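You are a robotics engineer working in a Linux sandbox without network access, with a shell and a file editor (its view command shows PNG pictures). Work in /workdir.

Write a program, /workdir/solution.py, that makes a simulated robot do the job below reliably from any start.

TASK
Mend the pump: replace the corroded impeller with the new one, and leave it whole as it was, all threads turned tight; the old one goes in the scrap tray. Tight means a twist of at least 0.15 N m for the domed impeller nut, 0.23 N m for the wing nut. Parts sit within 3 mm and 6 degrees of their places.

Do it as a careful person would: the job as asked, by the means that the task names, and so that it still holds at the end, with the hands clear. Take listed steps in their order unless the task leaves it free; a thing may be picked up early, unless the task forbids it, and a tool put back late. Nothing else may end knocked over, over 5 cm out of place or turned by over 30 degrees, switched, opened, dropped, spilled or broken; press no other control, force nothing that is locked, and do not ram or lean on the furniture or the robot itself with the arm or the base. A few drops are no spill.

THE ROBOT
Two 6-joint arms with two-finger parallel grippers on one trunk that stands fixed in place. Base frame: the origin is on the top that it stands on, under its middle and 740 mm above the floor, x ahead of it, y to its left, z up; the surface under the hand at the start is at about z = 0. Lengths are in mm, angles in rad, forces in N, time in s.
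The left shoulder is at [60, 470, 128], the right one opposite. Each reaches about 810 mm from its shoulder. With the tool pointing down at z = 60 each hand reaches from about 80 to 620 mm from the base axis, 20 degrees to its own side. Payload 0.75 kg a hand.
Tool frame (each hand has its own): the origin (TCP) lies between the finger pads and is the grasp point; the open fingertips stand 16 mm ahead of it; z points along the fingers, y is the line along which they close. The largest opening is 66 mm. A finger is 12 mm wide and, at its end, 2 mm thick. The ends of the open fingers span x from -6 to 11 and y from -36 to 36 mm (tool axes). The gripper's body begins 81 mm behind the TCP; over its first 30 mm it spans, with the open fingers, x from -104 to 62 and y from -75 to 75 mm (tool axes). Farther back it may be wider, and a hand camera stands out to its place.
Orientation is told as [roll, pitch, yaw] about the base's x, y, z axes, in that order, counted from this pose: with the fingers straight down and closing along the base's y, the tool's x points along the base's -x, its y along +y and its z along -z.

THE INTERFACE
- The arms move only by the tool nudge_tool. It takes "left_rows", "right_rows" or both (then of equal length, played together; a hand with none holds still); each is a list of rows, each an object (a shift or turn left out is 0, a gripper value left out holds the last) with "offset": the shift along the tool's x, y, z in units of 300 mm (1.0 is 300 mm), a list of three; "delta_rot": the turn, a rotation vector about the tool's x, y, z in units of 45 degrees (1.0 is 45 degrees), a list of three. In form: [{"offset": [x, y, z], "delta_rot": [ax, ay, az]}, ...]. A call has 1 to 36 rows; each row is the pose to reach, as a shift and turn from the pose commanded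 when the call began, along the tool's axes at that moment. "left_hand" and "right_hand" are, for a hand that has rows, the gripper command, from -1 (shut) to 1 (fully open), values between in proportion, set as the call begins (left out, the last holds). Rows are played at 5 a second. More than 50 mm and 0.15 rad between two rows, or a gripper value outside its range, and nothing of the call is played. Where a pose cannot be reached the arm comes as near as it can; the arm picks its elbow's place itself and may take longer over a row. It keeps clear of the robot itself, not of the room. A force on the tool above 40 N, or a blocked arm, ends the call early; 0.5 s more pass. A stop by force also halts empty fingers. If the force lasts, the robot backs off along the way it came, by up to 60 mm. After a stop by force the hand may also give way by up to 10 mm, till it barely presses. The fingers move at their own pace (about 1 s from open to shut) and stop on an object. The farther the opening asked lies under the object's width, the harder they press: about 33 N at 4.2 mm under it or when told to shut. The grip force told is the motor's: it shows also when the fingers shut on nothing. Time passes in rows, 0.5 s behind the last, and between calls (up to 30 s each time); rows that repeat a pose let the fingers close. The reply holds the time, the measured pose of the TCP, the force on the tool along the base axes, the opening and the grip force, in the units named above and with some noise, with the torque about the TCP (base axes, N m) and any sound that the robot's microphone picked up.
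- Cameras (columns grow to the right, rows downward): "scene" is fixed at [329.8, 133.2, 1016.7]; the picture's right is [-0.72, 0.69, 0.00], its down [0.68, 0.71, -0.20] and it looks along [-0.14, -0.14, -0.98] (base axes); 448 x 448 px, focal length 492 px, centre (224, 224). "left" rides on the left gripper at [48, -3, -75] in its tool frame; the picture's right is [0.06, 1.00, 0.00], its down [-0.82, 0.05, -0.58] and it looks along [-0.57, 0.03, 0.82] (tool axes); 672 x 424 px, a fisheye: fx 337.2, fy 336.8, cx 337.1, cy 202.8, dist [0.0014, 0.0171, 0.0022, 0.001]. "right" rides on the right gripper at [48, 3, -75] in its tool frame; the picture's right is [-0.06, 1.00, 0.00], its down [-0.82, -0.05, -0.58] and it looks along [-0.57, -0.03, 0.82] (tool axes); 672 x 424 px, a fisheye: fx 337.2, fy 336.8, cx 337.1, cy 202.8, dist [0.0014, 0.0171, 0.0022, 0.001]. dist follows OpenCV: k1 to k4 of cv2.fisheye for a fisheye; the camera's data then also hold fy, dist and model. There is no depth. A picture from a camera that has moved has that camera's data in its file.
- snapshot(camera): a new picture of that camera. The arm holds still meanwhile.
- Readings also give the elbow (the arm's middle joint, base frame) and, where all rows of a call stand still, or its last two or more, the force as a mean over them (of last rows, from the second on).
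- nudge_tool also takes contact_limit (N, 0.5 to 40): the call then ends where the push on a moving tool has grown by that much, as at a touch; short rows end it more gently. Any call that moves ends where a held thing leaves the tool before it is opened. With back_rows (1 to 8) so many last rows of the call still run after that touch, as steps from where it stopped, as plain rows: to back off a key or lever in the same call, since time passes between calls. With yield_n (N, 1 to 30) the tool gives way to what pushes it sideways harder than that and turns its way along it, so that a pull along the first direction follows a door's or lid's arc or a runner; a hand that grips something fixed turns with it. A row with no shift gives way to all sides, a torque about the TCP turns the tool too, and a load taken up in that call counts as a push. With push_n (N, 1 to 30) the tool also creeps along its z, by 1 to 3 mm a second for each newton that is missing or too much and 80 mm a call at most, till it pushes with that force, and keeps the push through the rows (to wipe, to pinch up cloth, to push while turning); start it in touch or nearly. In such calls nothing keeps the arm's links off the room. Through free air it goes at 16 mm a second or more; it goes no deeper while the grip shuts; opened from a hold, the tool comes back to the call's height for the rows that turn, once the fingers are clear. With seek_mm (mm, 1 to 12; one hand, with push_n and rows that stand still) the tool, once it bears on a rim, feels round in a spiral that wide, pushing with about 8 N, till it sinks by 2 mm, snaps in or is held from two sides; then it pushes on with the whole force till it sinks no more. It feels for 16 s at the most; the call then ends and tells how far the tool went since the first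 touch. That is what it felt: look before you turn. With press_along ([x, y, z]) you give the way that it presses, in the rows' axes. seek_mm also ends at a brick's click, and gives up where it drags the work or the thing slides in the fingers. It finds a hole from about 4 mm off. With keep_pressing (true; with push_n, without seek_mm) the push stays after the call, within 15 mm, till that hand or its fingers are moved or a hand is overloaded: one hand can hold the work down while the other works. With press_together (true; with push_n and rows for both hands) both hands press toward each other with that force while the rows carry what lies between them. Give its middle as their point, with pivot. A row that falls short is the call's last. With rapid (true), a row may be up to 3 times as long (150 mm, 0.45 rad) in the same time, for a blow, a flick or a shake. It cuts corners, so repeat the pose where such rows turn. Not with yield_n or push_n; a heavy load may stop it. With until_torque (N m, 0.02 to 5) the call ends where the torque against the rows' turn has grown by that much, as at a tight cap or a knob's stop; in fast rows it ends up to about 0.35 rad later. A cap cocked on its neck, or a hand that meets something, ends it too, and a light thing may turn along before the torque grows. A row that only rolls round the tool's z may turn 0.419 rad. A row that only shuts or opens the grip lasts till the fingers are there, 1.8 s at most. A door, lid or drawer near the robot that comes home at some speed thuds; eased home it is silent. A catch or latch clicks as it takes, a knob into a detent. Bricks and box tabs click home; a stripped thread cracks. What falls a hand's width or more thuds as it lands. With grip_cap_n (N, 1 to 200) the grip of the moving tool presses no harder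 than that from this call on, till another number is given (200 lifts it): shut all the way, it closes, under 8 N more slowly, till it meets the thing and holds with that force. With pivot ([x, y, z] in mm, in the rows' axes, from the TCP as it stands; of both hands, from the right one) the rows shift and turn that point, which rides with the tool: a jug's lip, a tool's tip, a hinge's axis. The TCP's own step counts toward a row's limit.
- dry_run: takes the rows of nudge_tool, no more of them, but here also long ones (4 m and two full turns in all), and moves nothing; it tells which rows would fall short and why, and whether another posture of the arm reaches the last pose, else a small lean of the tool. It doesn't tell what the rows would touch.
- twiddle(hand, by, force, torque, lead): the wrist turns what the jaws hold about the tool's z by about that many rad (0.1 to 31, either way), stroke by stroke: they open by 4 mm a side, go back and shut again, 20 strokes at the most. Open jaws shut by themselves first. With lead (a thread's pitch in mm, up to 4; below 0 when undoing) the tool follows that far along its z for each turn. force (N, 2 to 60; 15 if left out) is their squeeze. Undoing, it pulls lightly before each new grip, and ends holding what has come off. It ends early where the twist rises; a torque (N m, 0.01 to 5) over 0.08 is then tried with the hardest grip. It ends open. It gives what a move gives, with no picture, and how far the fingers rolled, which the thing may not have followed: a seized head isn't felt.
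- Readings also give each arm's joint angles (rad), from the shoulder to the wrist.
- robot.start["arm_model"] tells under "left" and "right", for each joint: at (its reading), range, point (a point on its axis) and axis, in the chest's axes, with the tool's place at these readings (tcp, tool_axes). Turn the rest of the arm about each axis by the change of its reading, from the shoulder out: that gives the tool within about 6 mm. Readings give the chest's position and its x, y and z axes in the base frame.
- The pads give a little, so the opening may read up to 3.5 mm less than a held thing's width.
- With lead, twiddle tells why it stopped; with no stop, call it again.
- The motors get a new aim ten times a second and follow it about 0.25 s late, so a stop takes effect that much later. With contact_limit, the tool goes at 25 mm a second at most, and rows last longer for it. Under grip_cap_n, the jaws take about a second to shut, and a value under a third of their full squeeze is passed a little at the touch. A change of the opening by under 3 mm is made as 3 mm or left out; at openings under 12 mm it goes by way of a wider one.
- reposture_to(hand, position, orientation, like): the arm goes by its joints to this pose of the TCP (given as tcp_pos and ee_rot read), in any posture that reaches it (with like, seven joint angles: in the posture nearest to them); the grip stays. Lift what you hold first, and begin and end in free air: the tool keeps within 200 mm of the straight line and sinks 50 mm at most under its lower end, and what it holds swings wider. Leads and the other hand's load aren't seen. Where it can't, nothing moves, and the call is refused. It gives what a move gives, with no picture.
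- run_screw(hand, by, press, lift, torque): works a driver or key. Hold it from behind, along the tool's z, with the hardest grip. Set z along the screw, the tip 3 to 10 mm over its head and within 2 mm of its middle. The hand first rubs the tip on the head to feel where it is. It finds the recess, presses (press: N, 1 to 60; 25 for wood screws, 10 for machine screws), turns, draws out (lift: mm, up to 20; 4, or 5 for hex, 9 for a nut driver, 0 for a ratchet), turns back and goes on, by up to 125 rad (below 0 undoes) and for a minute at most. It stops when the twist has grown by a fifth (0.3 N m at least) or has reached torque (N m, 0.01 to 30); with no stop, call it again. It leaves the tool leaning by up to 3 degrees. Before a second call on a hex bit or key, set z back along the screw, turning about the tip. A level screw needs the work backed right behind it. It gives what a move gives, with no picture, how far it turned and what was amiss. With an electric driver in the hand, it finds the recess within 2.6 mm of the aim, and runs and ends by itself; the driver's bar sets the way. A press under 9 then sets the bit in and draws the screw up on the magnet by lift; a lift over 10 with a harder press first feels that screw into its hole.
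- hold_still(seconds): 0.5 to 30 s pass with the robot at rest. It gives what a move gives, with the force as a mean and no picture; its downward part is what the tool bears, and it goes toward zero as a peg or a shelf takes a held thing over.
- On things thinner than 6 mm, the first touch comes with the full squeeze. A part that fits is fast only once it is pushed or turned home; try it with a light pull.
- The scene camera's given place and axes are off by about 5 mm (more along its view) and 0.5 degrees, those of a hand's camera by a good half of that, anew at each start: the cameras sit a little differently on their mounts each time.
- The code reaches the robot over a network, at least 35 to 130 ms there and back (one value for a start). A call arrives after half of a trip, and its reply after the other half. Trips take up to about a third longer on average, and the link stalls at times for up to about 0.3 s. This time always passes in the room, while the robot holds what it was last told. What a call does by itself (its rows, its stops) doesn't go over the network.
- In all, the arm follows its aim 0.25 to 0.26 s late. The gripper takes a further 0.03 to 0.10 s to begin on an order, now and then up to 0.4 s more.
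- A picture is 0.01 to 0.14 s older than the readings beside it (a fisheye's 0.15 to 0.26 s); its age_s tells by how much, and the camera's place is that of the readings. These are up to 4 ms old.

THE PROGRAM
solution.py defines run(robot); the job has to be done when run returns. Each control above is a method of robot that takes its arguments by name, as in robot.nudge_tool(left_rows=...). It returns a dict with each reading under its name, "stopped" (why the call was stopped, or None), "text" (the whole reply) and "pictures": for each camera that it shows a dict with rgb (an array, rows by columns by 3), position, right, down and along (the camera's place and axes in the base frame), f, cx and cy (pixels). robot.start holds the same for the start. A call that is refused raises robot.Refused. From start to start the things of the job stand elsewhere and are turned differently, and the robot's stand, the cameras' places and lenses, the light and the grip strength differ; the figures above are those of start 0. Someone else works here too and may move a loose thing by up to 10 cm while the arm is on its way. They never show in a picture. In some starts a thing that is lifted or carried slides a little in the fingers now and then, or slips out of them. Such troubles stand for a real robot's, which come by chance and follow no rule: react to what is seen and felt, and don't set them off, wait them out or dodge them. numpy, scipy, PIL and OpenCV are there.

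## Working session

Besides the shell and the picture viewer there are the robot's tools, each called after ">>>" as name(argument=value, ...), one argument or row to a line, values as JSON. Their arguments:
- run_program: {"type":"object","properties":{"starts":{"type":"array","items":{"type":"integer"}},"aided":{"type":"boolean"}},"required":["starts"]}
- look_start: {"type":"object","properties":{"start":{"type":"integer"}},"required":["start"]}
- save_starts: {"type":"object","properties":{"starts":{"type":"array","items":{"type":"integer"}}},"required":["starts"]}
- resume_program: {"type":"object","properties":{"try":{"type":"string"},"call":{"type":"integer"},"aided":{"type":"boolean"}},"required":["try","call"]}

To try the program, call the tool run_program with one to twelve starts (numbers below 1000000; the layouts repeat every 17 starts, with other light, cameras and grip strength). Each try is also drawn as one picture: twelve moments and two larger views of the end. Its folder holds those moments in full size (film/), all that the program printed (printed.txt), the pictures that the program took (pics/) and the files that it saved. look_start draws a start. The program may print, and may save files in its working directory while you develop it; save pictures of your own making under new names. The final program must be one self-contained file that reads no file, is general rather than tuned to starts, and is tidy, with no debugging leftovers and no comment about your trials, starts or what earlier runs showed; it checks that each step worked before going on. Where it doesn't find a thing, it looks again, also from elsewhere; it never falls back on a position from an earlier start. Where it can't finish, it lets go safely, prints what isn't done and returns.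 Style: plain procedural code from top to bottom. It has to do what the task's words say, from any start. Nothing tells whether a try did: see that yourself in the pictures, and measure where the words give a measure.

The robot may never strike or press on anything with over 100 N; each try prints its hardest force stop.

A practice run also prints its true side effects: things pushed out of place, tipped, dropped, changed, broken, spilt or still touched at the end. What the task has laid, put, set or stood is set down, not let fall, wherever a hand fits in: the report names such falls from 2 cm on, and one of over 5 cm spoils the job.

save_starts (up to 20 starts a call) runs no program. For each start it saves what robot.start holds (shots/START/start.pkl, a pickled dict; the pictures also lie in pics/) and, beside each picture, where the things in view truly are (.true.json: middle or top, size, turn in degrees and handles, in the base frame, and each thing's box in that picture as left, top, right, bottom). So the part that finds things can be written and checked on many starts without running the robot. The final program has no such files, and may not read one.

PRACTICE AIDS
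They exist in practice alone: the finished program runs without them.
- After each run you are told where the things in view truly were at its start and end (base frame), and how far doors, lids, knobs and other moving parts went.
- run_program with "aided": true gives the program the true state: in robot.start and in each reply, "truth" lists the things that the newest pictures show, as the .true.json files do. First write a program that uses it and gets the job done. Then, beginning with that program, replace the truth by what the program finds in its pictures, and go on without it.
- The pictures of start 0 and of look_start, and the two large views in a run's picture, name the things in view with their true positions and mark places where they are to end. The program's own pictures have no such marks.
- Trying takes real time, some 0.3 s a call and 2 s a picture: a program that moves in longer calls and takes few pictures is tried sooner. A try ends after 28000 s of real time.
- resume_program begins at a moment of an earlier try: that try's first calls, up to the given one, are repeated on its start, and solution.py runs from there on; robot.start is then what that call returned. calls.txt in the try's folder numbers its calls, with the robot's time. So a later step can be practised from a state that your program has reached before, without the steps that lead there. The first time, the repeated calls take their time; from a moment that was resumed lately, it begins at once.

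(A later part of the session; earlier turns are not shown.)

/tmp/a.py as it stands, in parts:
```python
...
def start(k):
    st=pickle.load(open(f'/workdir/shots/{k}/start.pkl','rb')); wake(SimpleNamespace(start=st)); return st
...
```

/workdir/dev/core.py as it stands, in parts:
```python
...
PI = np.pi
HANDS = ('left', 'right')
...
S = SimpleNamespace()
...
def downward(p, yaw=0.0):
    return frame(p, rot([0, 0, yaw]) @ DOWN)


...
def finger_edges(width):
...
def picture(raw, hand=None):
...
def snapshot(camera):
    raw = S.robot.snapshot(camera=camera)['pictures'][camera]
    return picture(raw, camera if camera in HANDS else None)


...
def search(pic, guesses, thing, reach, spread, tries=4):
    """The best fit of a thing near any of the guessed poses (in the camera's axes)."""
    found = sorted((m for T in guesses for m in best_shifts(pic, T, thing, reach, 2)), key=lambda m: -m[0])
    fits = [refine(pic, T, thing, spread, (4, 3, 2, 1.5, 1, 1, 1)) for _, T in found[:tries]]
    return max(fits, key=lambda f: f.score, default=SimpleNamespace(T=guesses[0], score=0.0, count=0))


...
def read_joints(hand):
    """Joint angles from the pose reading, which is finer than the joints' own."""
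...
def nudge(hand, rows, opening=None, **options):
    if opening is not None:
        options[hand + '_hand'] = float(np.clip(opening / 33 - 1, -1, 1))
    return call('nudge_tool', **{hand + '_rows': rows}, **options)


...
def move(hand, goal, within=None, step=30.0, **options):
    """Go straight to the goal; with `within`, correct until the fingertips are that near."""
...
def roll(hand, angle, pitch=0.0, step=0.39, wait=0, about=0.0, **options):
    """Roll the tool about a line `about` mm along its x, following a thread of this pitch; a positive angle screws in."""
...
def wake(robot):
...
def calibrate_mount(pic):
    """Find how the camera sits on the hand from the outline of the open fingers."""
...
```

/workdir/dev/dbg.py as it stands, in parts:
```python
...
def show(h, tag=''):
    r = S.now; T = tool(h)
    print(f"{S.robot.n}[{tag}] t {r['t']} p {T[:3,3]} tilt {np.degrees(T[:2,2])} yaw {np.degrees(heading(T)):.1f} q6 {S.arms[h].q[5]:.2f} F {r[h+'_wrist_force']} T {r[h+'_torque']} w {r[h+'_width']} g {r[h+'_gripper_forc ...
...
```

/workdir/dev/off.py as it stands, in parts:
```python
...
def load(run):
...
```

```bash
cd /workdir; for f in dbg xlib x9 x10 x11 x12 x13 x14 off mont; do echo "##### $f"; cat dev/$f.py; done
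```

```text
##### dbg


# ---------------------------------------------------------------- debugging (never in the final program)
import pickle, copy
np.set_printoptions(precision=2, suppress=True, linewidth=170)
LOG = []
_snapshot = snapshot
def snapshot(camera):
    pic = _snapshot(camera)
    rec = {k: v for k, v in vars(pic).items() if k not in ('tones', 'grain', 'rgb')}
    rec['jpg'] = cv2.imencode('.png', pic.rgb)[1]
    rec['x'] = S.x.copy(); rec['t'] = S.now['t']; rec['tag'] = getattr(S, 'tag', '')
    pic.n = len(LOG)
    if not LOG: pickle.dump((S.arms, S.chest), open('arms.pkl', 'wb'))
    LOG.append(1); pickle.dump(rec, open('pics.pkl', 'ab'))
    return pic
def show(h, tag=''):
    r = S.now; T = tool(h)
    print(f"{S.robot.n}[{tag}] t {r['t']} p {T[:3,3]} tilt {np.degrees(T[:2,2])} yaw {np.degrees(heading(T)):.1f} q6 {S.arms[h].q[5]:.2f} F {r[h+'_wrist_force']} T {r[h+'_torque']} w {r[h+'_width']} g {r[h+'_gripper_force']} {(r['stopped'] or '')[:70]}")
def extra(reply):
    known = ('t:', 'left_', 'right_', 'chest', 'left joints', 'right joints')
    print('   >>', ' | '.join(l for l in reply['text'].split('\n') if not l.startswith(known)))
def truth(name=None, cam='scene'):
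    r = S.robot.snapshot(camera=cam)
    return [(t['name'], t.get('centre'), t['yaw'], t.get('tilt')) for t in r.get('truth', []) if name is None or name in t['name']]
def overlay(pic, fit, name):
    im = cv2.resize(np.ascontiguousarray(pic.rgb[:, :, ::-1]), None, fx=2, fy=2, interpolation=cv2.INTER_CUBIC)
    if fit.count:
        for u, v in project(pic, apply(fit.T, fit.edges[:, :3])): cv2.circle(im, (int(round(2 * u + .5)), int(round(2 * v + .5))), 0, (0, 255, 0), -1)
    cv2.imwrite(f'ov_{getattr(pic, "n", 0):03d}_{name}.jpg', im, [1, 92])
class Counted:
    """Counts calls and saves the program's state before each, so that a run can be resumed anywhere."""
    def __init__(self, robot, n=0):
        self.robot, self.n, self.start, self.Refused = robot, n, robot.start, robot.Refused
    def __getattr__(self, name):
        def f(**a):
            if name != 'dry_run':
                pickle.dump((self.n, {k: v for k, v in vars(S).items() if k not in ('robot', 'now', 'pics')}), open('states.pkl', 'ab'))
            r = getattr(self.robot, name)(**a); self.n += 1
            if name == 'snapshot': self.pic = self.n
            pickle.dump((self.n, name, a, {k: v for k, v in r.items() if k != 'pictures'}), open('replies.pkl', 'ab'))
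            return r
        return f
def load_state(robot, run, n):
    f = open(f'/workdir/runs/{run}/states.pkl', 'rb')
    while True:
        try: k, st = pickle.load(f)
        except EOFError: break
        if k >= n: break
    vars(S).update(st); S.robot = Counted(robot, n); S.now = dict(robot.start)
_wake = wake
def wake(robot):
    _wake(Counted(robot))
def see_pump(pic, thing, wide=False):
    expect = lambda x: inv(camera_pose(pic, x)) @ pump_pose(x)
    T, H = foresee(expect, thing.middle)
    slack = np.array([0.5, 0.5, 0.4, 0.003, 0.003, 0.003])
    spread = H @ S.P @ H.T + np.diag(np.square(2 * slack))
    if wide:
        fit = search(pic, [T @ twist(np.array([0, 0, dz, 0, 0, a]), thing.middle) for dz in (-7, 7) for a in (-.09, -.03, .03, .09)], thing, 60, [8, 8, 8, .05, .05, .05], 6)
    else:
        fit = search(pic, [T], thing, 10, spread, 2)
    print('pump fit', round(fit.score, 2), fit.count, untwist(inv(T) @ fit.T, thing.middle) * [1, 1, 1, 57, 57, 57])
    overlay(pic, fit, 'pump')
    if fit.score > .45:
        learn(expect, fit, thing.middle, slack); place_camera(pic)
    return pic.pose @ fit.T
_play = play
def play(hand, path, **options):
    arm = S.arms[hand]; q0 = arm.q
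    r = _play(hand, path, **options)
    if getattr(S, 'verbose', 0):
        print('   play', len(path), 'asked', ((path[-1] - q0) * 1e3).round(1), 'miss', ((arm.q - path[-1]) * 1e3).round(1), 'fr', (arm.lead[:, 1] * 1e3).round(1), 'mm', (forward(hand, arm.q)[0][:3, 3] - forward(hand, path[-1])[0][:3, 3]).round(1))
    return r
##### xlib
def tr(name, cam):
    out = [t for t in S.robot.snapshot(camera=cam).get('truth', []) if name in t['name']]
    print('   truth', [(t['name'], t.get('centre'), t['yaw'], t.get('tilt')) for t in out]); return out
def sh(h, tag):
    a = S.arms[h]; show(h, tag); print('        aim-q-droop', ((a.aim - a.q - a.lead[:, 0]) * 1e3).round(1))
def unscrew(h, T0, opening, pitch, first):
    for k in range(25):
        rest(h, raised(T0, pitch / 2 * k), 5, opening=0)
        roll(h, -PI, pitch, step=.39 if k else .12); show(h, f'st{k + 1}')
        if k >= first:
            T = tool(h); move(h, raised(T, 3)); dz = tool(h)[2, 3] - T[2, 3]; show(h, f'pull {dz:.1f}')
            if S.now[h + '_wrist_force'][2] > -6: return
            rest(h, raised(T0, pitch / 2 * (k + 1)) @ frame(R=rot([0, 0, -PI])))
        roll(h, PI, wait=3, opening=opening)
def park(h, p, yaw, z, opening):
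    T = tool(h); move(h, raised(T, 225 - T[2, 3])); move(h, downward([*p, 225], yaw)); move(h, downward([*p, z + 8], yaw), within=1); show(h, 'hover')
    r = move(h, downward([*p, z - 6], yaw), step=1.5, contact_limit=8); show(h, 'touch')
    snapshot(h)
    grip(h, opening); move(h, raised(tool(h), 30)); snapshot(h)
    move(h, raised(tool(h), 40)); snapshot(h)
    T = tool(h); move(h, raised(T, 225 - T[2, 3]))
def see(pic, thing, T, reach=14, sp=(3, 3, 1, .01, .01, .08), name='x'):
    f = search(pic, [inv(pic.pose) @ T], thing, reach, sp); overlay(pic, f, name)
    W = pic.pose @ f.T; t = inv(pic.tool) @ W
    print('   saw', name, round(f.score, 2), f.count, W[:3, 3], np.degrees([heading(W), lean(W)]), 'in tool', t[:3, 3], np.degrees(t[:2, 2]))
    return W
##### x9
def run(robot):
    load_state(robot, '015_start6', 353)
    for h in HANDS: S.arms[h].q = read_joints(h)
    h = 'left'; S.tag = 'new'
    OPEN = joined((MOTOR, frame()), (FLANGE, frame()), (SHAFT, frame()))
    c = pump_pose()[:3, 3]
    move(h, downward(c + [0, 0, 190], -3.14), opening=45); see_pump(snapshot(h), OPEN)
    I = upright([202, -86, 0], np.radians(167))
    move(h, downward([190, -30, 185], -1.57))
    for yaw, z, x in ((-1.57, 90, 0), (-1.57, 65, 10), (-1.57, 50, 10)):
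        move(h, downward(I[:3, 3] + [0, 0, z], yaw) @ frame([x, 0, 0]), within=1); W = see(snapshot(h), IMPELLER, I, name='imp')
    I = upright([*W[:2, 3], 0], heading(W))
    G = downward(I[:3, 3] + [0, 0, 30.5], -1.57)
    move(h, G, within=.7, step=8); show(h, 'down'); see(snapshot(h), IMPELLER, I, name='imp')
    rest(h, G, 5, opening=0); show(h, 'grip'); W = see(snapshot(h), IMPELLER, I, name='imp'); held = inv(tool(h)) @ W
    move(h, raised(G, 60)); move(h, downward([190, -50, 160], -1.57)); move(h, downward([170, 20, 185], -1.57))
    W = see(snapshot(h), IMPELLER, tool(h) @ held, sp=(2, 2, 2, .03, .03, .05), name='held'); held = inv(tool(h)) @ W; tr('new', h)
    seat = lambda z: pump_pose() @ frame([0, 0, z]) @ inv(held)
    move(h, seat(150), within=.7); pic = snapshot(h)
    W = see(pic, IMPELLER, tool(h) @ held, sp=(2, 2, 2, .03, .03, .05), name='held'); held = inv(tool(h)) @ W
    pic.blocks += moved_solids(inv(pic.pose) @ W, IMPELLER.solids); see_pump(pic, OPEN); tr('new', h)
    move(h, seat(129), within=.5, step=6); show(h, 'over'); pic = snapshot(h)
    W = see(pic, IMPELLER, tool(h) @ held, sp=(2, 2, 2, .03, .03, .05), name='held'); tr('new', h)
    pic.blocks += moved_solids(inv(pic.pose) @ W, IMPELLER.solids); see_pump(pic, OPEN); print(inv(pump_pose()) @ pic.tool @ held)
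    for k in range(3):
        r = move(h, seat(102), step=1.5, contact_limit=8); show(h, 'push'); print((inv(pump_pose()) @ tool(h) @ held)[:3, 3]); tr('new', h)
        if (tool(h) @ held)[2, 3] < 109: break
        r = nudge(h, [{}] * 3, push_n=10, seek_mm=3); show(h, 'seek'); extra(r); lose_aim(h); tr('new', h)
    grip(h, 36); move(h, raised(tool(h), 40)); see_pump(snapshot(h), OPEN); tr('new', h)
    S.tag = 'newon'
    for yaw, z, back in ((0, 175, 5), (-1.57, 160, 0), (-3.1, 160, 0), (1.57, 175, 5)):
        move(h, downward(c + [0, 0, z], yaw) @ frame([back, 0, 0]), opening=66); see_pump(snapshot(h), joined((MOTOR, frame()), (FLANGE, frame())))
    S.robot.hold_still(seconds=.7)
##### x10
def screw_on(h, opening, pitch, tq):
    T0 = tool(h)
    for k in range(20):
        r = roll(h, PI, pitch, step=.2 if k < 1 or k > 10 else .39, until_torque=tq); show(h, f'st{k + 1}'); 
        if r['stopped']: extra(r); break
        if k == 0:
            T = tool(h); move(h, raised(T, 3), ); show(h, f'pull {tool(h)[2, 3] - T[2, 3]:.1f}')
            rest(h, raised(T0, -pitch / 2 * (k + 1)) @ frame(R=rot([0, 0, PI])), 2)
        roll(h, -PI, wait=3, opening=opening)
        if k < 2: snapshot(h); tr('nut', h)
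        rest(h, raised(T0, -pitch / 2 * (k + 1)), 5, opening=0); show(h, 'grip')
    return T0
def run(robot):
    load_state(robot, '017_start6', 408)
    for h in HANDS: S.arms[h].q = read_joints(h)
    h = 'left'; S.tag = 'dome'
    OPEN = joined((MOTOR, frame()), (FLANGE, frame()))
    c = pump_pose()[:3, 3]
    move(h, downward(c + [0, 0, 200], 0), opening=36)
    N = upright([19, 179, 0])
    move(h, downward([19, 179, 200], -.5)); move(h, downward([19, 179, 55], -.5) @ frame([8, 0, 0]), within=1); W = see(snapshot(h), DOMED_NUT, N, name='dome')
    G = downward([*W[:2, 3], 19.5], -.5)
    move(h, G, within=.7, step=8); show(h, 'down'); W = see(snapshot(h), DOMED_NUT, N, name='dome')
    rest(h, G, 5, opening=0); show(h, 'grip'); W = see(snapshot(h), DOMED_NUT, W, name='dome'); held = inv(tool(h)) @ upright(W[:3, 3])
    move(h, raised(G, 170)); move(h, downward(c + [0, 0, 190], 0))
    W = see(snapshot(h), DOMED_NUT, tool(h) @ held, sp=(2, 2, 2, .03, .03, .001), name='held'); held = inv(tool(h)) @ W
    off = apply(held, [0, 0, 0]); print('off', off)
    seat = lambda z: downward(c + [0, 0, z], 1.2) @ frame(-off)
    move(h, seat(145), within=.5); pic = snapshot(h)
    W = see(pic, DOMED_NUT, tool(h) @ held, sp=(2, 2, 2, .03, .03, .001), name='held'); see_pump(pic, OPEN); tr('dome', h)
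    c = pump_pose()[:3, 3]
    move(h, seat(140), within=.4, step=6); show(h, 'over'); print(apply(inv(pump_pose()) @ tool(h), off))
    r = move(h, seat(128), step=1, contact_limit=6); show(h, 'push'); print(apply(inv(pump_pose()) @ tool(h), off)); tr('dome', h)
    r = nudge(h, [{}] * 3, push_n=6, seek_mm=3); show(h, 'seek'); extra(r); lose_aim(h); print(apply(inv(pump_pose()) @ tool(h), off)); tr('dome', h)
    screw_on(h, 32, 1.25, .15); tr('dome', h)
    S.robot.hold_still(seconds=.7); show(h, 'end')
##### x11
def run(robot):
    load_state(robot, '018_start6', 479)
    for h in HANDS: S.arms[h].q = read_joints(h)
    h = 'left'; S.tag = 'dome'; arm = S.arms[h]
    nudge(h, [{}] * 4); sh(h, 'still')
    grip(h, 34); nudge(h, [{}] * 4); sh(h, 'open')
    c = np.array([161.45, 68.6, 0])
    arm.doubt[:, 0, 0] += 0.01 ** 2
    for d in ((0, 0, 175), (10, 0, 165), (0, 10, 175), (-10, 0, 165), (0, -10, 175), (0, 0, 165)):
        move(h, downward(c + d, 0.3)); sh(h, 'free'); print('   lead', arm.lead[:, 0] * 1e3)
    for d in ((0, 0, 200), (30, 0, 170), (0, 30, 200)):
        r = move(h, downward(c + d, 0.3), step=2, contact_limit=.5); sh(h, 'stop')
        nudge(h, [{}] * 4); sh(h, 'still')
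        for d in ((0, 0, 185), (10, 0, 165), (0, 10, 175), (0, 0, 165)):
            move(h, downward(c + d, 0.3)); sh(h, 'free'); print('   lead', arm.lead[:, 0] * 1e3)
    G = downward(c + [0, 0, 147.5], 1.2)
    move(h, raised(G, 20)); move(h, G, within=.5, step=8); rest(h, G, 5, opening=0); sh(h, 'grip')
    base = arm.aim.copy()
    for j in range(5):
        for s in (1, -1):
            a = base.copy(); a[j] += s * (0.02 if j < 3 else 0.04)
            send(h, [a] * 4); sh(h, f'j{j}')
    send(h, [base] * 4); sh(h, 'base')
    tr('dome', h)
    for k in range(26):
        roll(h, .15, 1.25); nudge(h, [{}] * 2); sh(h, f'turn{k}')
        if k % 3 == 2: tr('dome', h)
        if abs(S.now[h + '_torque'][2]) > .7: break
    tr('dome', h)
    call('hold_still', seconds=.7); show(h, 'end')
##### x12
def run(robot):
    load_state(robot, '018_start6', 479)
    for h in HANDS: S.arms[h].q = read_joints(h)
    h = 'left'; S.tag = 'dome'; arm = S.arms[h]
    grip(h, 34)
    c = np.array([161.45, 68.6, 0])
    def relearn():
        arm.doubt[:, 0, 0] += 0.01 ** 2
        for d in ((0, 0, 175), (10, 0, 165), (0, 10, 175), (-10, 0, 165)):
            move(h, downward(c + d, 0.6), opening=34)
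    def take(x, z, yaw=.6):
        G = downward(c + [0, 0, z], yaw) @ frame([-x, 0, 0])
        move(h, raised(G, 8), opening=34); move(h, G, within=.5, step=8); rest(h, G, 5, opening=0); show(h, f'grip x {x} z {z}'); return tool(h)
    def turn(a, x, T, step=.1):
        roll(h, a, 0, step=step, about=x); r = S.now
        print('   turn', a, 'walk', (apply(inv(tool(h)) @ T, [x, 0, 0]) - [x, 0, 0]), 'lag', round((arm.aim[5] - arm.q[5] - arm.lead[5, 0]) * 1e3, 1), 'F', r[h + '_wrist_force'], 'Tz', r[h + '_torque'][2], 'w', r[h + '_width'], 'yaw', round(np.degrees(heading(tool(h))), 1))
    relearn()
    T = take(0, 146); turn(1.5, 0, T, .3); tr('dome', h); grip(h, 34)
    for x, z in ((3, 146), (0, 146), (5, 146), (3, 148)):
        for rep in range(2):
            T = take(x, z)
            for k in range(3):
                turn(.4, x, T); tr('dome', h)
            grip(h, 34)
        T = take(3, 146)
        for k in range(3):
            turn(-.3, 3, T); tr('dome', h)
        grip(h, 34)
    T = take(0, 146)
    r = call('twiddle', hand=h, by=3, force=33, torque=.25, lead=1.25); show(h, 'twiddle'); extra(r); tr('dome', h)
    r = call('twiddle', hand=h, by=3, force=33, torque=.5, lead=1.25); show(h, 'twiddle'); extra(r); tr('dome', h)
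##### x13
def run(robot):
    load_state(robot, '018_start6', 479)
    for h in HANDS: S.arms[h].q = read_joints(h)
    h = 'left'; S.tag = 'dome'; arm = S.arms[h]
    grip(h, 34)
    c = np.array([161.45, 68.6, 0])
    arm.doubt[:, 0, 0] += 0.01 ** 2
    for d in ((0, 0, 175), (10, 0, 165), (0, 10, 175), (-10, 0, 165)):
        move(h, downward(c + d, 0.6), opening=34)
    G = downward(c + [0, 0, 146.5], .6); move(h, G, within=.5, step=8); rest(h, G, 5, opening=0); roll(h, 2.4, 0, step=.2); grip(h, 34); tr('dome', h)
    move(h, raised(G, 45), opening=55)
    OPEN = joined((MOTOR, frame()), (FLANGE, frame()))
    see_pump(snapshot(h), OPEN)
    S.tag = 'casing'
    C = upright([188, 272, 0], -PI / 2)
    move(h, downward([188, 272, 190], 0)); move(h, downward([188, 272, 85], 0) @ frame([-8, 0, 0]), within=1); W = see(snapshot(h), CASING, C, name='casing')
    C = upright([*W[:2, 3], 0], heading(W))
    G = downward(C[:3, 3] + [0, 0, 51], heading(C) + PI / 2)
    move(h, raised(G, 22), within=1); W = see(snapshot(h), CASING, C, name='casing'); C = upright([*W[:2, 3], 0], heading(W))
    G = downward(C[:3, 3] + [0, 0, 51], heading(C) + PI / 2)
    move(h, G, within=.7, step=8); show(h, 'down')
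    rest(h, G, 5, opening=0); show(h, 'grip'); W = see(snapshot(h), CASING, C, name='casing'); held = inv(tool(h)) @ W
    arm.doubt[1:5, 0, 0] += 0.008 ** 2
    move(h, raised(G, 60)); show(h, 'up'); move(h, raised(G, 175)); show(h, 'up')
    W = see(snapshot(h), CASING, tool(h) @ held, sp=(2, 2, 2, .05, .05, .03), name='held'); held = inv(tool(h)) @ W; tr('casing', h)
    seat = lambda z: pump_pose() @ frame([0, 0, z]) @ inv(held)
    move(h, seat(170), within=.7); pic = snapshot(h)
    W = see(pic, CASING, tool(h) @ held, sp=(2, 2, 2, .03, .03, .03), name='held'); held = inv(tool(h)) @ W
    pic.blocks += moved_solids(inv(pic.pose) @ W, CASING.solids); see_pump(pic, OPEN); tr('casing', h)
    move(h, seat(150), within=.5, step=6); show(h, 'over'); pic = snapshot(h)
    W = see(pic, CASING, tool(h) @ held, sp=(2, 2, 2, .03, .03, .03), name='held'); held = inv(tool(h)) @ W; tr('casing', h)
    pic.blocks += moved_solids(inv(pic.pose) @ W, CASING.solids); see_pump(pic, OPEN); print(untwist(inv(pump_pose()) @ pic.tool @ held) * [1, 1, 1, 57, 57, 57])
    move(h, seat(142), within=.4, step=4); print(untwist(inv(pump_pose()) @ tool(h) @ held) * [1, 1, 1, 57, 57, 57])
    for z in (132, 122, 112, 102, 92):
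        play(h, route(h, seat(z), 3), free=False); show(h, f'push {z}'); e = untwist(inv(pump_pose()) @ tool(h) @ held) * [1, 1, 1, 57, 57, 57]; print(e); tr('casing', h)
        if e[2] > z + 5: break
    snapshot(h)
    if e[2] > 99: return
    rest(h, tool(h), 5, opening=55); move(h, raised(tool(h), 40)); tr('casing', h)
    CLOSED = joined((MOTOR, frame()), (CASING, frame([0, 0, 96])))
    see_pump(snapshot(h), CLOSED)
    S.tag = 'wing'
    for p, side in (((39.5, 232), 1), ((90.5, 198), -1)):
        N = upright([*p, 0], np.radians(-100)); yaw = np.radians(80)
        move(h, downward([*p, 200], yaw), opening=36); move(h, downward([*p, 50], yaw), within=1); W = see(snapshot(h), WING_NUT, N, name='wing')
        yaw = heading(W) + PI
        G = downward([*W[:2, 3], 19], yaw)
        move(h, G, within=.7, step=8); show(h, 'down')
        rest(h, G, 5, opening=0); show(h, 'grip'); W = see(snapshot(h), WING_NUT, W, name='wing'); held = inv(tool(h)) @ W
        arm.doubt[1:5, 0, 0] += 0.003 ** 2
        c = apply(pump_pose(), [side * STUD, 0, 0])
        move(h, raised(G, 175)); move(h, downward(c + [0, 0, 185], 1.2)); pic = snapshot(h)
        W = see(pic, WING_NUT, tool(h) @ held, sp=(2, 2, 2, .03, .03, .03), name='held'); held = inv(tool(h)) @ W; see_pump(pic, CLOSED)
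        off = held[:3, 3]; print('off', off, np.degrees(held[:2, 2]))
        seat = lambda z: downward(apply(pump_pose(), [side * STUD, 0, z]), 1.2) @ frame(-off)
        move(h, seat(148), within=.5); pic = snapshot(h); see(pic, WING_NUT, tool(h) @ held, sp=(2, 2, 2, .03, .03, .03), name='held'); see_pump(pic, CLOSED)
        move(h, seat(141), within=.4, step=6); show(h, 'over'); print(apply(inv(pump_pose()) @ tool(h), off))
        play(h, route(h, seat(130), 3), free=False); show(h, 'push'); print(apply(inv(pump_pose()) @ tool(h), off)); tr('wing', h)
        roll(h, PI, 1.25, step=.2); show(h, 'st1'); print(apply(inv(pump_pose()) @ tool(h), off))
        T = tool(h); play(h, route(h, raised(T, 3), 3) * 2, free=False); show(h, f'pull {tool(h)[2, 3] - T[2, 3]:.1f}')
        if tool(h)[2, 3] - T[2, 3] > 1.5: return
        rest(h, T, 2)
        z0 = T[2, 3]
        for k in range(1, 12):
            roll(h, -PI, wait=3, opening=41)
            G = downward(apply(pump_pose(), [side * STUD, 0, z0 - .625 * (k - 1)]), 1.2)
            rest(h, G, 5, opening=0); show(h, 'grip')
            roll(h, PI if k < 11 else 2.6, 1.25); show(h, f'st{k + 1}')
        tr('wing', h)
        for k in range(16):
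            roll(h, .12, 0, step=.1); show(h, f'turn{k}'); tr('wing', h)
            if S.now[h + '_torque'][2] > .55 or abs(S.now[h + '_width'] - 15.6) > 4: break
        grip(h, 41); snapshot(h); move(h, raised(tool(h), 50)); tr('wing', h)
##### x14
def run(robot):
    load_state(robot, '021_start6', 546)
    for h in HANDS: S.arms[h].q = read_joints(h)
    h = 'left'; S.tag = 'dome'; arm = S.arms[h]
    CLOSED = joined((MOTOR, frame()), (CASING, frame([0, 0, 96])))
    see_pump(snapshot(h), CLOSED)
    S.tag = 'wing'
    for p, side in (((39.5, 232), 1), ((90.5, 198), -1)):
        N = upright([*p, 0], np.radians(-100)); yaw = np.radians(-100)
        move(h, downward([*p, 200], yaw), opening=36); move(h, downward([*p, 50], yaw), within=1); W = see(snapshot(h), WING_NUT, N, name='wing')
        yaw = heading(W)
        G = downward([*W[:2, 3], 19], yaw)
        move(h, G, within=.7, step=8); show(h, 'down')
        rest(h, G, 5, opening=0); show(h, 'grip'); W = see(snapshot(h), WING_NUT, W, name='wing'); held = inv(tool(h)) @ W
        arm.doubt[1:5, 0, 0] += 0.003 ** 2
        c = apply(pump_pose(), [side * STUD, 0, 0])
        move(h, raised(G, 175)); move(h, downward(c + [0, 0, 185], 1.2)); pic = snapshot(h)
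        W = see(pic, WING_NUT, tool(h) @ held, sp=(2, 2, 2, .03, .03, .03), name='held'); held = inv(tool(h)) @ W; see_pump(pic, CLOSED)
        off = held[:3, 3]; print('off', off, np.degrees(held[:2, 2]))
        seat = lambda z: downward(apply(pump_pose(), [side * STUD, 0, z]), 1.2) @ frame(-off)
        move(h, seat(148), within=.5); pic = snapshot(h); see(pic, WING_NUT, tool(h) @ held, sp=(2, 2, 2, .03, .03, .03), name='held'); see_pump(pic, CLOSED)
        move(h, seat(141), within=.4, step=6); show(h, 'over'); print(apply(inv(pump_pose()) @ tool(h), off))
        play(h, route(h, seat(130), 3), free=False); show(h, 'push'); print(apply(inv(pump_pose()) @ tool(h), off)); tr('wing', h)
        roll(h, PI, 1.25, step=.2); show(h, 'st1'); print(apply(inv(pump_pose()) @ tool(h), off))
        T = tool(h); play(h, route(h, raised(T, 3), 3) * 2, free=False); show(h, f'pull {tool(h)[2, 3] - T[2, 3]:.1f}')
        if tool(h)[2, 3] - T[2, 3] > 1.5: return
        rest(h, T, 2)
        z0 = T[2, 3]
        for k in range(1, 12):
            roll(h, -PI, wait=3, opening=41)
            G = downward(apply(pump_pose(), [side * STUD, 0, z0 - .625 * (k - 1)]), 1.2)
            rest(h, G, 5, opening=0); show(h, 'grip')
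            roll(h, PI if k < 11 else 2.6, 1.25); show(h, f'st{k + 1}')
        tr('wing', h)
        for k in range(16):
            roll(h, .12, 0, step=.1); show(h, f'turn{k}'); tr('wing', h)
            if S.now[h + '_torque'][2] > .55 or abs(S.now[h + '_width'] - 15.6) > 4: break
        grip(h, 41); snapshot(h); move(h, raised(tool(h), 50)); tr('wing', h)
##### off
"""Offline helpers: load logged pictures, draw models, fit model parameters."""
import sys, pickle, glob, types
sys.path.insert(0, '/workdir/dev')
import core
from core import *
np.set_printoptions(precision=2, suppress=True, linewidth=170)
def load(run):
    d = glob.glob(f'/workdir/runs/{run}*')[0]
    S.arms, S.chest = pickle.load(open(d + '/arms.pkl', 'rb'))
    f, out = open(d + '/pics.pkl', 'rb'), []
    while True:
        try: r = pickle.load(f)
        except EOFError: break
        p = SimpleNamespace(**r); p.rgb = cv2.imdecode(r['jpg'], 1); p.grain = None
        p.tones = cv2.GaussianBlur(16 * np.sqrt(p.rgb.astype(np.float32) + 4), (0, 0), 0.7)
        p.name = f'{run}:{len(out)}'; out.append(p)
    return out
def crop(pic, T, thing=None, half=22, size=300, mid=(0, 0, 0), gain=1):
    c = apply(T, mid); uv = project(pic, c)[0]; k = size / (2 * half * pic.f[0] / norm(c))
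    A = np.array([[k, 0, size / 2 - k * uv[0]], [0, k, size / 2 - k * uv[1]]])
    im = cv2.warpAffine(np.ascontiguousarray(np.clip(pic.rgb[:, :, ::-1] * float(gain), 0, 255).astype(np.uint8)), A, (size, size), flags=cv2.INTER_CUBIC)
    if thing is not None:
        M = in_view(pic, T, thing)
        if len(M):
            for u, v in project(pic, apply(T, M[:, :3])) @ A[:, :2].T + A[:, 2]: cv2.circle(im, (int(round(u)), int(round(v))), 0, (0, 255, 0), -1)
    cv2.putText(im, pic.name, (2, 12), 0, .4, (255, 255, 255)); return im
def sheet(ims, cols, name='/tmp/m.png'):
    ims = list(ims) + [np.zeros_like(ims[0])] * (-len(ims) % cols)
    cv2.imwrite(name, np.vstack([np.hstack(ims[i:i + cols]) for i in range(0, len(ims), cols)]))
def bundle(build, params, views, free=None, sigmas=(3, 2, 1.5, 1, 1)):
    """views: [pic, T (camera axes), spread6]; returns params, refined views, scores"""
    names = list(free or params); params = dict(params); T0 = [v[1] for v in views]; Ts = list(T0)
    for sigma in sigmas:
        th = build(**params); n = len(names); A = np.zeros((n + 6 * len(views),) * 2); b = np.zeros(len(A)); sc = []
        rows = []
        for i, (pic, _, spread) in enumerate(views):
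            T = Ts[i]; allM = outline(inv(T)[:3, 3], th); M = in_view(pic, T, th)
            idx = [int(np.argmin(np.abs(allM - m).sum(1))) for m in M]
            uv, nn, _ = drawn(pic, T, M); off, w = nearest_edges(pic, uv, nn, sigma)
            J = np.zeros((len(M), len(A)))
            for k, nm in enumerate(names):
                M2 = outline(inv(T)[:3, 3], build(**{**params, nm: params[nm] + 1e-3}))[idx]
                J[:, k] = ((project(pic, apply(T, M2[:, :3])) - uv) * nn).sum(1) / 1e-3
            for k, e in enumerate(np.diag([1e-2] * 3 + [1e-4] * 3)):
                J[:, n + 6 * i + k] = ((project(pic, apply(T @ twist(e, th.middle), M[:, :3])) - uv) * nn).sum(1) / e.sum()
            rows.append((J, off, w))
        prior = np.r_[np.full(n, 1.0), np.concatenate([1 / np.square(v[2]) for v in views])]
        x0 = np.r_[np.zeros(n), np.concatenate([untwist(inv(a) @ t, th.middle) for a, t in zip(T0, Ts)])]
        J, off, w0 = (np.concatenate([r[k] for r in rows]) for k in range(3)); x = np.zeros(len(A))
        for _ in range(6):
            w = .5 * w0 / (1 + ((off - J @ x) / (.5 * sigma)) ** 2) / sigma ** 2
            x = np.linalg.solve(J.T @ (J * w[:, None]) + np.diag(prior), J.T @ (w * off) - prior * x0)
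        for k, nm in enumerate(names): params[nm] += x[k]
        Ts = [T @ twist(x[n + 6 * i:][:6], th.middle) for i, T in enumerate(Ts)]
        sc = [np.mean(np.sqrt(w) * np.exp(-.5 * ((o - j @ x) / .7) ** 2)) for j, o, w in rows]
    print({k: round(float(v), 2) for k, v in params.items()}); print('scores', np.array(sc))
    return params, Ts
def unpickle(f):
    f, out = open(f, 'rb'), []
    while True:
        try: out.append(pickle.load(f))
        except EOFError: return out
def calls(run):
    d = glob.glob(f'/workdir/runs/{run}*')[0]
    st = dict(unpickle(d + '/states.pkl'))
    return [(n, name, a, r, st.get(n)) for n, name, a, r in unpickle(d + '/replies.pkl')]
##### mont
import sys, numpy as np
from PIL import Image, ImageDraw
# usage: mont.py out cols scale files...
out, cols, sc = sys.argv[1], int(sys.argv[2]), float(sys.argv[3])
ims=[]
for f in sys.argv[4:]:
    crop=None
    if '@' in f:
        f,c=f.split('@'); crop=tuple(map(int,c.split(',')))
    im=Image.open(f).convert('RGB')
    if crop: im=im.crop(crop)
    im=im.resize((int(im.width*sc),int(im.height*sc)),Image.LANCZOS if sc<1 else Image.BICUBIC)
    ImageDraw.Draw(im).text((3,3),'/'.join(f.split('/')[-3:]).replace('pics/',''),fill=(0,255,0))
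    ims.append(im)
w=max(i.width for i in ims);h=max(i.height for i in ims)
rows=(len(ims)+cols-1)//cols
M=Image.new('RGB',(w*cols,h*rows))
for k,i in enumerate(ims): M.paste(i,((k%cols)*w,(k//cols)*h))
M.save(out)
```

```bash
cd /workdir; cat dev/x4.py dev/x7.py dev/x8.py; ls shots/0 shots/0/pics; cat shots/0/pics/000_scene.true.json | head -c 3500
```

```text
def tr(name, cam):
    out = [t for t in S.robot.snapshot(camera=cam).get('truth', []) if name in t['name']]
    print('   truth', [(t['name'], t.get('centre'), t['yaw'], t.get('tilt')) for t in out]); return out
def unscrew(h, T0, opening, pitch, first):
    for k in range(1, 25):
        roll(h, -PI, pitch, wait=5, opening=0, step=.39 if k > 1 else .12); show(h, f'st{k}')
        if k >= first:
            T = tool(h); move(h, raised(T, 3)); dz = tool(h)[2, 3] - T[2, 3]; show(h, f'pull {dz:.1f}')
            if dz > 1.8: return
            move(h, T)
        roll(h, PI, wait=3, opening=opening)
        if k % 3 == 0: move(h, raised(T0, pitch / 2 * k))
def park(h, p, yaw, z, opening):
    T = tool(h); move(h, raised(T, 215 - T[2, 3])); move(h, downward([*p, 215], yaw)); move(h, downward([*p, z + 8], yaw), within=1); show(h, 'hover')
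    r = move(h, downward([*p, z - 6], yaw), step=1.5, contact_limit=8); show(h, 'touch'); extra(r)
    snapshot(h)
    grip(h, opening); move(h, raised(tool(h), 30)); snapshot(h)
    move(h, raised(tool(h), 40)); snapshot(h)
    T = tool(h); move(h, raised(T, 215 - T[2, 3]))
def run(robot):
    wake(robot)
    t = [t for t in robot.start['truth'] if t['name'].startswith('domed')][0]
    S.x[28:31] = t['centre'][0], t['centre'][1], np.radians(t['yaw'])
    h = 'left'
    P = pump_pose()
    whole = joined((MOTOR, frame()), (CASING, frame([0, 0, 96])), (WING_HUB, frame([58, 0, 127])), (WING_HUB, frame([-58, 0, 127])))
    move('right', downward([150, -330, 300]))
    c = P[:3, 3]
    for k, yaw in enumerate((0, -1.57, -3.0)):
        move(h, downward(c + [0, 0, 215 if k else 240], yaw) @ frame([15, 0, 0]))
        pic = snapshot(h)
        if k == 0:
            f = calibrate_mount(pic); print('fingers', f.score, S.x[8:14])
        see_pump(pic, whole, k == 0)
    for side, spot in ((-1, (40, 230)), (1, (90, 200))):
        S.tag = 'wing'
        P = pump_pose(); nut = apply(P, [side * 58, 0, 0])
        move(h, downward(nut + [0, 0, 175], -1.57), within=.7, opening=41); show(h, 'above')
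        P = see_pump(snapshot(h), whole); nut = apply(P, [side * 58, 0, 0])
        T0 = downward(nut + [0, 0, 145.5], -1.57)
        move(h, T0, within=.7, step=8); show(h, 'down')
        unscrew(h, T0, 41, 1.25, 11)
        snapshot(h)
        move(h, raised(tool(h), 12), step=4); snapshot(h); tr('wing', h)
        park(h, spot, -1.57, 18.5, 41); tr('wing', h)
    save_state('state1.pkl'); robot.hold_still(seconds=.7)
    S.tag = 'casing'
    P = pump_pose(); c = P[:3, 3]
    move(h, downward(c + [0, 0, 200], -3.14), opening=55); see_pump(snapshot(h), whole)
    move(h, downward(c + [0, 0, 147], -3.14), within=.7, step=10); show(h, 'down'); snapshot(h)
    grip(h, 0); show(h, 'grip'); snapshot(h)
    for k in range(5):
        move(h, raised(tool(h), 13), step=3); show(h, 'lift'); snapshot(h)
    tr('casing', h)
    park(h, (190, 270), -3.14, 51, 55); tr('casing', h)
    S.tag = 'open'
    for yaw, z, back in ((0, 215, 15), (-1.57, 190, 10), (-3.1, 190, 10), (-4.6, 215, 15)):
        move(h, downward(c + [0, 0, z], yaw) @ frame([back, 0, 0]), opening=66); see_pump(snapshot(h), MOTOR)
    tr('', h)
    save_state('state2.pkl'); robot.hold_still(seconds=.7)
def run(robot):
    load_state(robot, '013_start6', 179); S.arms['left'].q = read_joints('left')
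    h = 'left'
    P = pump_pose(); c = P[:3, 3]
    S.tag = 'dome'
    move(h, downward(c + [0, 0, 170], -1.57), within=.7, opening=36); show(h, 'above'); snapshot(h)
    T0 = downward(c + [0, 0, 145.5], -1.57)
    move(h, T0, within=.7, step=8); show(h, 'down'); snapshot(h)
    for k in range(25):
        rest(h, raised(T0, 1.25 / 2 * k), 5, opening=0); show(h, 'grip')
        roll(h, -PI, 1.25, step=.39 if k else .12); show(h, f'st{k + 1}')
        if k in (0, 1, 4): tr('impeller', h)
        if k >= 3:
            T = tool(h); move(h, raised(T, 3)); dz = tool(h)[2, 3] - T[2, 3]; show(h, f'pull {dz:.1f}')
            if S.now[h + '_wrist_force'][2] > -6: break
            rest(h, raised(T0, 1.25 / 2 * (k + 1)) @ frame(R=rot([0, 0, -PI])))
        roll(h, PI, wait=3, opening=32)
    snapshot(h)
    move(h, raised(tool(h), 12), step=4); show(h); snapshot(h); tr('domed', h)
    park(h, (20, 180), -1.57, 18.5, 41); tr('domed', h)
    S.tag = 'old'
    for yaw, z, back in ((0, 175, 5), (-1.57, 160, 0), (-3.1, 160, 0), (1.57, 175, 5)):
        move(h, downward(c + [0, 0, z], yaw) @ frame([back, 0, 0]), opening=66); see_pump(snapshot(h), MOTOR)
    tr('impeller', h); show(h)
    S.robot.hold_still(seconds=.7)
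def run(robot):
    load_state(robot, '014_start6', 273); S.arms['left'].q = read_joints('left')
    h = 'left'
    P = pump_pose(); c = P[:3, 3]
    S.tag = 'oldgrip'
    move(h, downward(c + [0, 0, 160], -3.14), within=.7, opening=40); show(h, 'above')
    T0 = downward(c + [0, 0, 137.5], -3.14)
    move(h, T0, within=.7, step=8); show(h, 'down'); snapshot(h)
    rest(h, T0, 5, opening=0); show(h, 'grip'); snapshot(h)
    for k in range(4):
        move(h, raised(T0, 10 * k + 10), step=3, free=False); show(h, 'lift'); snapshot(h)
    tr('corroded', h)
    park(h, (-60, 250), -3.14, 30.5, 45); tr('corroded', h)
    S.tag = 'shaft'
    for yaw, z, back in ((0, 175, 5), (-1.57, 160, 0), (-3.1, 160, 0), (1.57, 160, 0), (1.57, 190, 10)):
        move(h, downward(c + [0, 0, z], yaw) @ frame([back, 0, 0]), opening=66); see_pump(snapshot(h), MOTOR)
    move(h, downward([200, 300, 280], 0))
    h = 'right'; S.tag = 'right'
    for k, yaw in enumerate((0, 1.57, 3.0)):
        move(h, downward([160, 0, 220], yaw) @ frame([15, 0, 0]))
        pic = snapshot(h)
        if k == 0:
            f = calibrate_mount(pic); print('fingers', f.score, S.x[22:28])
        see_pump(pic, MOTOR, k == 0)
    S.tag = 'new'
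    p = np.array([174 + 2.8, -48 - 1, 30.5])
    G = downward(p, -1.35) @ frame(R=rot([0, .35, 0])); print(G)
    for d in (120, 60, 30):
        move(h, G @ frame([0, 0, -d]), opening=45, within=1); show(h, 'near'); snapshot(h)
    move(h, G, within=1, step=8); show(h, 'down'); snapshot(h)
    rest(h, G, 5, opening=0); show(h, 'grip'); snapshot(h)
    move(h, raised(G, 20)); snapshot(h); tr('new', h)
    G = frame([20, -38, 0]) @ G
    move(h, raised(G, 20)); move(h, raised(G, 6), within=1)
    move(h, raised(G, -6), step=1.5, contact_limit=8); show(h, 'touch')
    grip(h, 45); move(h, tool(h) @ frame([0, 0, -40])); snapshot(h); move(h, tool(h) @ frame([0, 0, -100])); snapshot(h); tr('new', h)
    move(h, downward([150, -330, 300]))
    S.robot.hold_still(seconds=.7)
shots/0:
pics
start.pkl

shots/0/pics:
000_left.json
000_left.png
000_left.true.json
000_right.json
000_right.png
000_right.true.json
000_scene.json
000_scene.png
000_scene.true.json
{"time_s": 0.0, "things": [{"name": "new impeller", "centre": [273.0, -111.0, 10.0], "size": [56.0, 56.0, 20.0], "yaw": -17.0, "tilt": 0, "foot_top_z": [0.0, 20.0], "box": [153, 208, 177, 229]}, {"name": "blue pump casing", "centre": [128.0, -70.0, 125.0], "size": [138.0, 109.0, 57.0], "yaw": 90.0, "tilt": 0, "foot_top_z": [96.0, 153.0], "box": [199, 149, 253, 206]}, {"name": "domed impeller nut", "centre": [140.0, -70.0, 136.0], "size": [20.0, 20.0, 19.0], "yaw": 90.0, "tilt": 0, "foot_top_z": [127.0, 146.0], "box": [220, 168, 231, 178]}, {"name": "wing nut", "centre": [140.0, -128.0, 138.0], "size": [34.0, 17.0, 22.0], "yaw": 90.0, "tilt": 0, "foot_top_z": [127.0, 149.0], "box": [197, 143, 211, 158]}, {"name": "wing nut", "centre": [140.0, -12.0, 138.0], "size": [34.0, 17.0, 22.0], "yaw": 90.0, "tilt": 0, "foot_top_z": [127.0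, 149.0], "box": [240, 187, 254, 202]}, {"name": "corroded impeller", "centre": [140.0, -70.0, 117.0], "size": [56.0, 56.0, 20.0], "yaw": 90.0, "tilt": 0, "foot_top_z": [107.0, 127.0]}, {"name": "scrap", "top": [191.0, 166.0, 4.0], "size": [144.0, 124.0], "yaw": 168.0}, {"name": "scrap tray", "centre": [191.0, 166.0, 16.0], "size": [150.0, 130.0, 32.0], "yaw": 168.0, "tilt": 0, "foot_top_z": [0.0, 32.0], "box": [249, 244, 322, 336]}]}
```

```bash
cd /workdir; python3 dev/mont.py /tmp/m.png 6 0.72 $(for i in $(seq 0 16); do echo shots/$i/pics/000_scene.png; done); python3 - <<'E'
import json,pickle,numpy as np
for i in range(17):
    s=pickle.load(open(f'shots/{i}/start.pkl','rb'))
    seen={}
    for c in ('scene','left','right'):
        for t in json.load(open(f'shots/{i}/pics/000_{c}.true.json'))['things']:
            seen[t['name']]=t
    f=lambda n:(tuple(int(v) for v in seen[n]['centre'][:2]),int(seen[n]['yaw'])) if n in seen else None
    print(i,'pump',f('domed impeller nut'),'new',f('new impeller'),'tray',f('scrap tray'),{n:(tuple(int(v) for v in t.get('centre',[0])),t.get('size'),t['yaw']) for n,t in seen.items() if not any(k in n for k in('impeller','nut','scrap','casing'))},'L',np.round(s['left_tcp_pos']),'R',np.round(s['right_tcp_pos']))
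E
```

```text
0 pump ((140, -70), 90) new ((273, -111), -17) tray ((191, 166), 168) {} L [284.  53. 296.] R [ 258. -130.  297.]
1 pump ((160, 70), -90) new ((209, -68), 82) tray ((262, -269), -115) {'pump leaflet': ((464, 76, 133), [420.0, 193.0, 265.0], -100.0), 'twenty tooth gear': ((400, 350, 10), [44.0, 44.0, 20.0], -82.0)} L [274.  91. 297.] R [ 256. -134.  297.]
2 pump ((140, -20), 90) new ((239, 283), 107) tray ((67, 224), 106) {} L [280. 216. 297.] R [281. -64. 296.]
3 pump ((160, 70), -90) new ((39, -188), 55) tray ((220, -208), -98) {'pump leaflet': ((447, -51, 133), [420.0, 193.0, 265.0], -79.0), 'twenty tooth gear': ((400, 350, 10), [44.0, 44.0, 20.0], -82.0)} L [264. 120. 297.] R [ 270. -102.  296.]
4 pump ((160, 70), -90) new ((221, -57), -38) tray ((205, -252), -71) {'pump leaflet': ((449, -28, 133), [420.0, 193.0, 265.0], -95.0), 'twenty tooth gear': ((400, 350, 10), [44.0, 44.0, 20.0], -82.0)} L [270. 102. 297.] R [ 257. -131.  297.]
5 pump ((160, 70), -90) new ((19, -229), -128) tray ((261, -236), -94) {'pump leaflet': ((458, 11, 133), [420.0, 193.0, 265.0], -89.0), 'twenty tooth gear': ((400, 350, 10), [44.0, 44.0, 20.0], -82.0)} L [257. 134. 297.] R [272. -96. 296.]
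6 pump ((160, 70), -90) new ((174, -48), 167) tray ((111, -201), -68) {'pump leaflet': ((416, 44, 133), [420.0, 193.0, 265.0], -89.0), 'twenty tooth gear': ((400, 350, 10), [44.0, 44.0, 20.0], -82.0)} L [312. 168. 297.] R [283. -54. 296.]
7 pump ((160, 70), -90) new ((123, -147), 71) tray ((308, -256), -70) {'pump leaflet': ((394, 83, 133), [420.0, 193.0, 265.0], -84.0), 'twenty tooth gear': ((400, 350, 10), [44.0, 44.0, 20.0], -82.0)} L [275.  92. 297.] R [ 269. -102.  296.]
8 pump ((160, 70), -90) new ((190, -77), 130) tray ((104, -259), 108) {'pump leaflet': ((405, 79, 133), [420.0, 193.0, 265.0], -109.0), 'twenty tooth gear': ((400, 350, 10), [44.0, 44.0, 20.0], -82.0)} L [270. 102. 296.] R [ 268. -110.  297.]
9 pump ((140, -70), 90) new ((295, -5), 155) tray ((112, 166), 59) {} L [278.  83. 296.] R [ 309. -172.  297.]
10 pump ((160, 70), -90) new ((119, 232), 122) tray None {'pump leaflet': ((460, 41, 133), [420.0, 193.0, 265.0], -86.0), 'twenty tooth gear': ((400, 350, 10), [44.0, 44.0, 20.0], -82.0)} L [277.  85. 296.] R [ 396. -470.  289.]
11 pump ((140, -20), 90) new ((279, 10), -32) tray ((170, 187), 66) {} L [293. 200. 298.] R [ 268. -104.  296.]
12 pump ((140, -20), 90) new ((282, 258), 14) tray ((115, 173), 130) {} L [311. 169. 297.] R [278. -74. 296.]
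13 pump ((160, 70), -90) new ((174, 224), 54) tray ((167, -306), -62) {'pump leaflet': ((430, 74, 133), [420.0, 193.0, 265.0], -106.0), 'twenty tooth gear': ((400, 350, 10), [44.0, 44.0, 20.0], -82.0)} L [277.  84. 296.] R [ 396. -469.  290.]
14 pump ((160, -30), -90) new ((77, -154), -30) tray ((138, -304), -110) {'twenty tooth gear': ((400, 250, 10), [44.0, 44.0, 20.0], -82.0)} L [300. 471. 324.] R [ 300. -470.  324.]
15 pump ((160, 70), -90) new ((197, -77), 7) tray ((50, -182), -29) {'pump leaflet': ((410, -13, 133), [420.0, 193.0, 265.0], -80.0), 'twenty tooth gear': ((400, 350, 10), [44.0, 44.0, 20.0], -82.0)} L [286. 210. 298.] R [280. -68. 296.]
16 pump ((90, -70), 90) new ((162, 134), 163) tray ((11, 268), 83) {} L [270. 103. 296.] R [ 261. -123.  297.]
```

View /tmp/m.png

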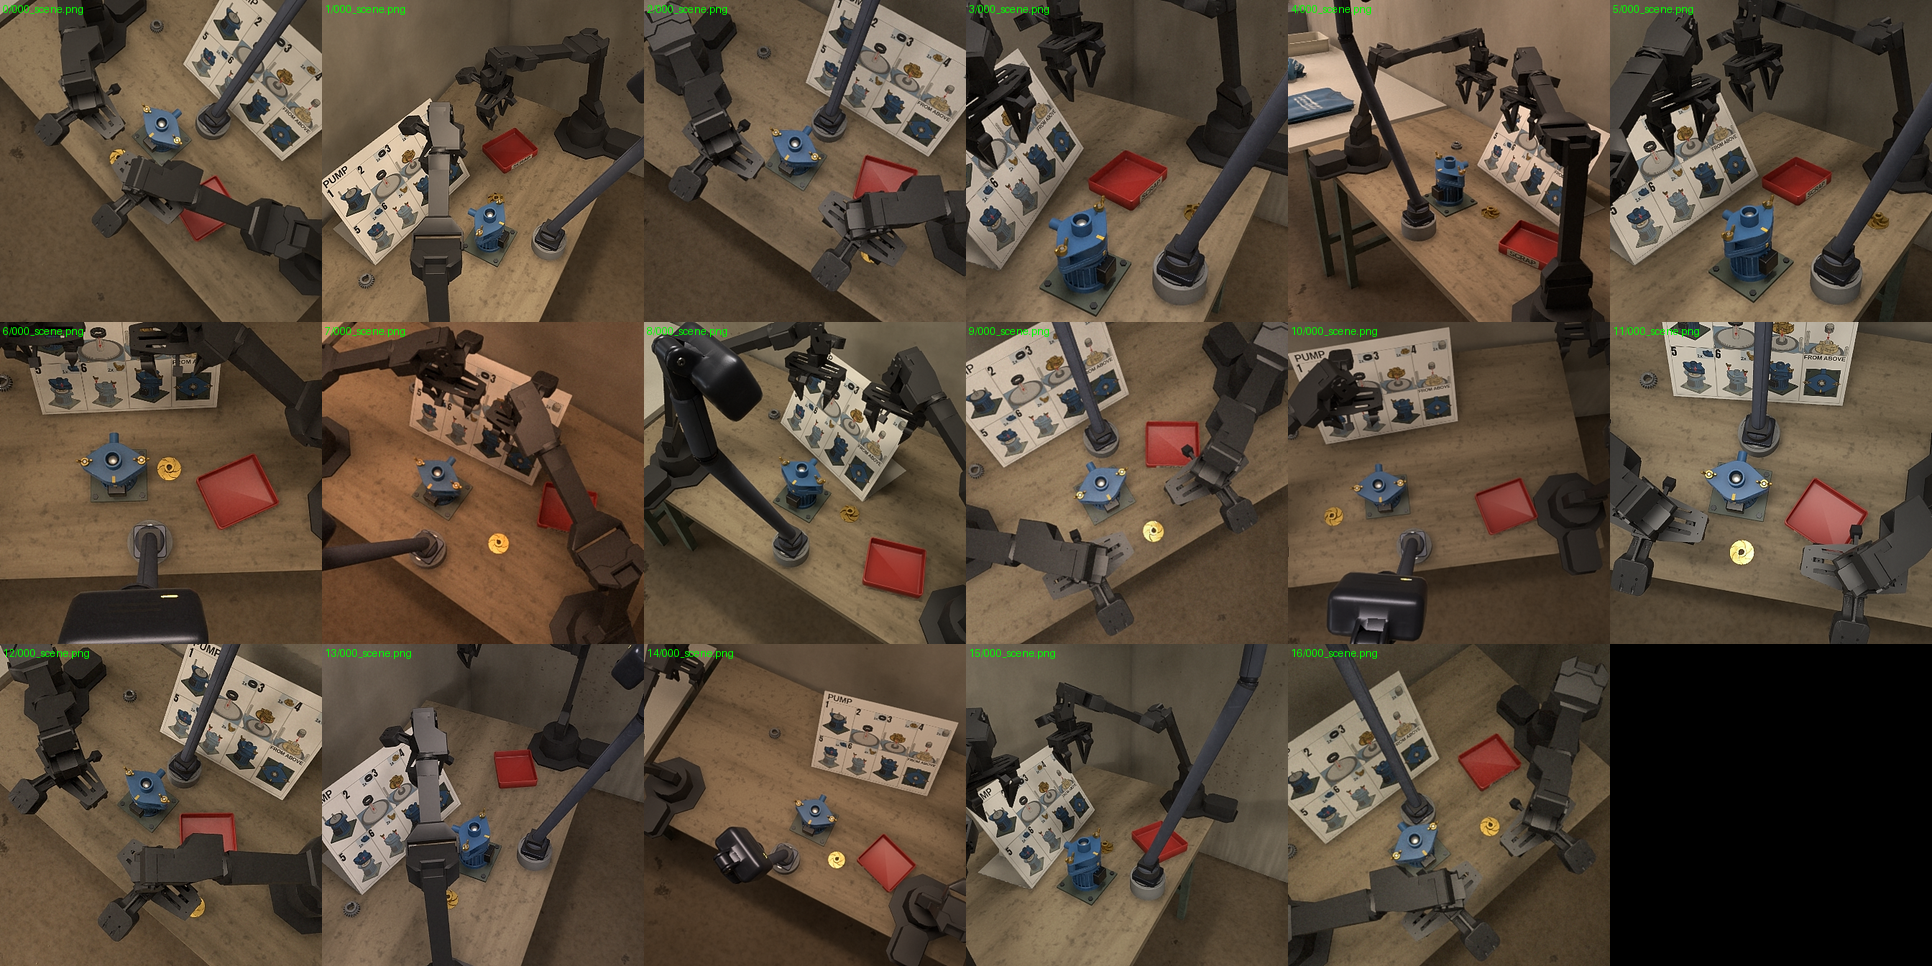

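```bash
cd /workdir; cat > dev/x15.py <<'E'
def run(robot):
    wake(robot)
    for h in HANDS: S.arms[h].q = S.arms[h].aim = read_joints(h)
    for h in HANDS:
        f = calibrate_mount(picture(S.now['pictures'][h], h)); print('fingers', h, round(f.score, 2), S.x[14 * HANDS.index(h) + 8:][:6] * [1, 1, 1, 57, 57, 57])
    for h, s in zip(HANDS, (1, -1)):
        move(h, downward([150, s * 230, 320], s * PI / 2)); show(h)
    for h, s in zip(HANDS, (1, -1)):
        for k in range(4):
            if k: roll(h, s * PI / 2); nudge(h, [{}])
            pic = snapshot(h)
            f = search(pic, [inv(pic.mount)], finger_edges(pic.width), 4, [3, 3, 3, .006, .006, .006]) if 0 else None
        show(h)
    snapshot('scene')
E
cat dev/core.py dev/dbg.py dev/x15.py > solution.py
```

```text
(no output)
```

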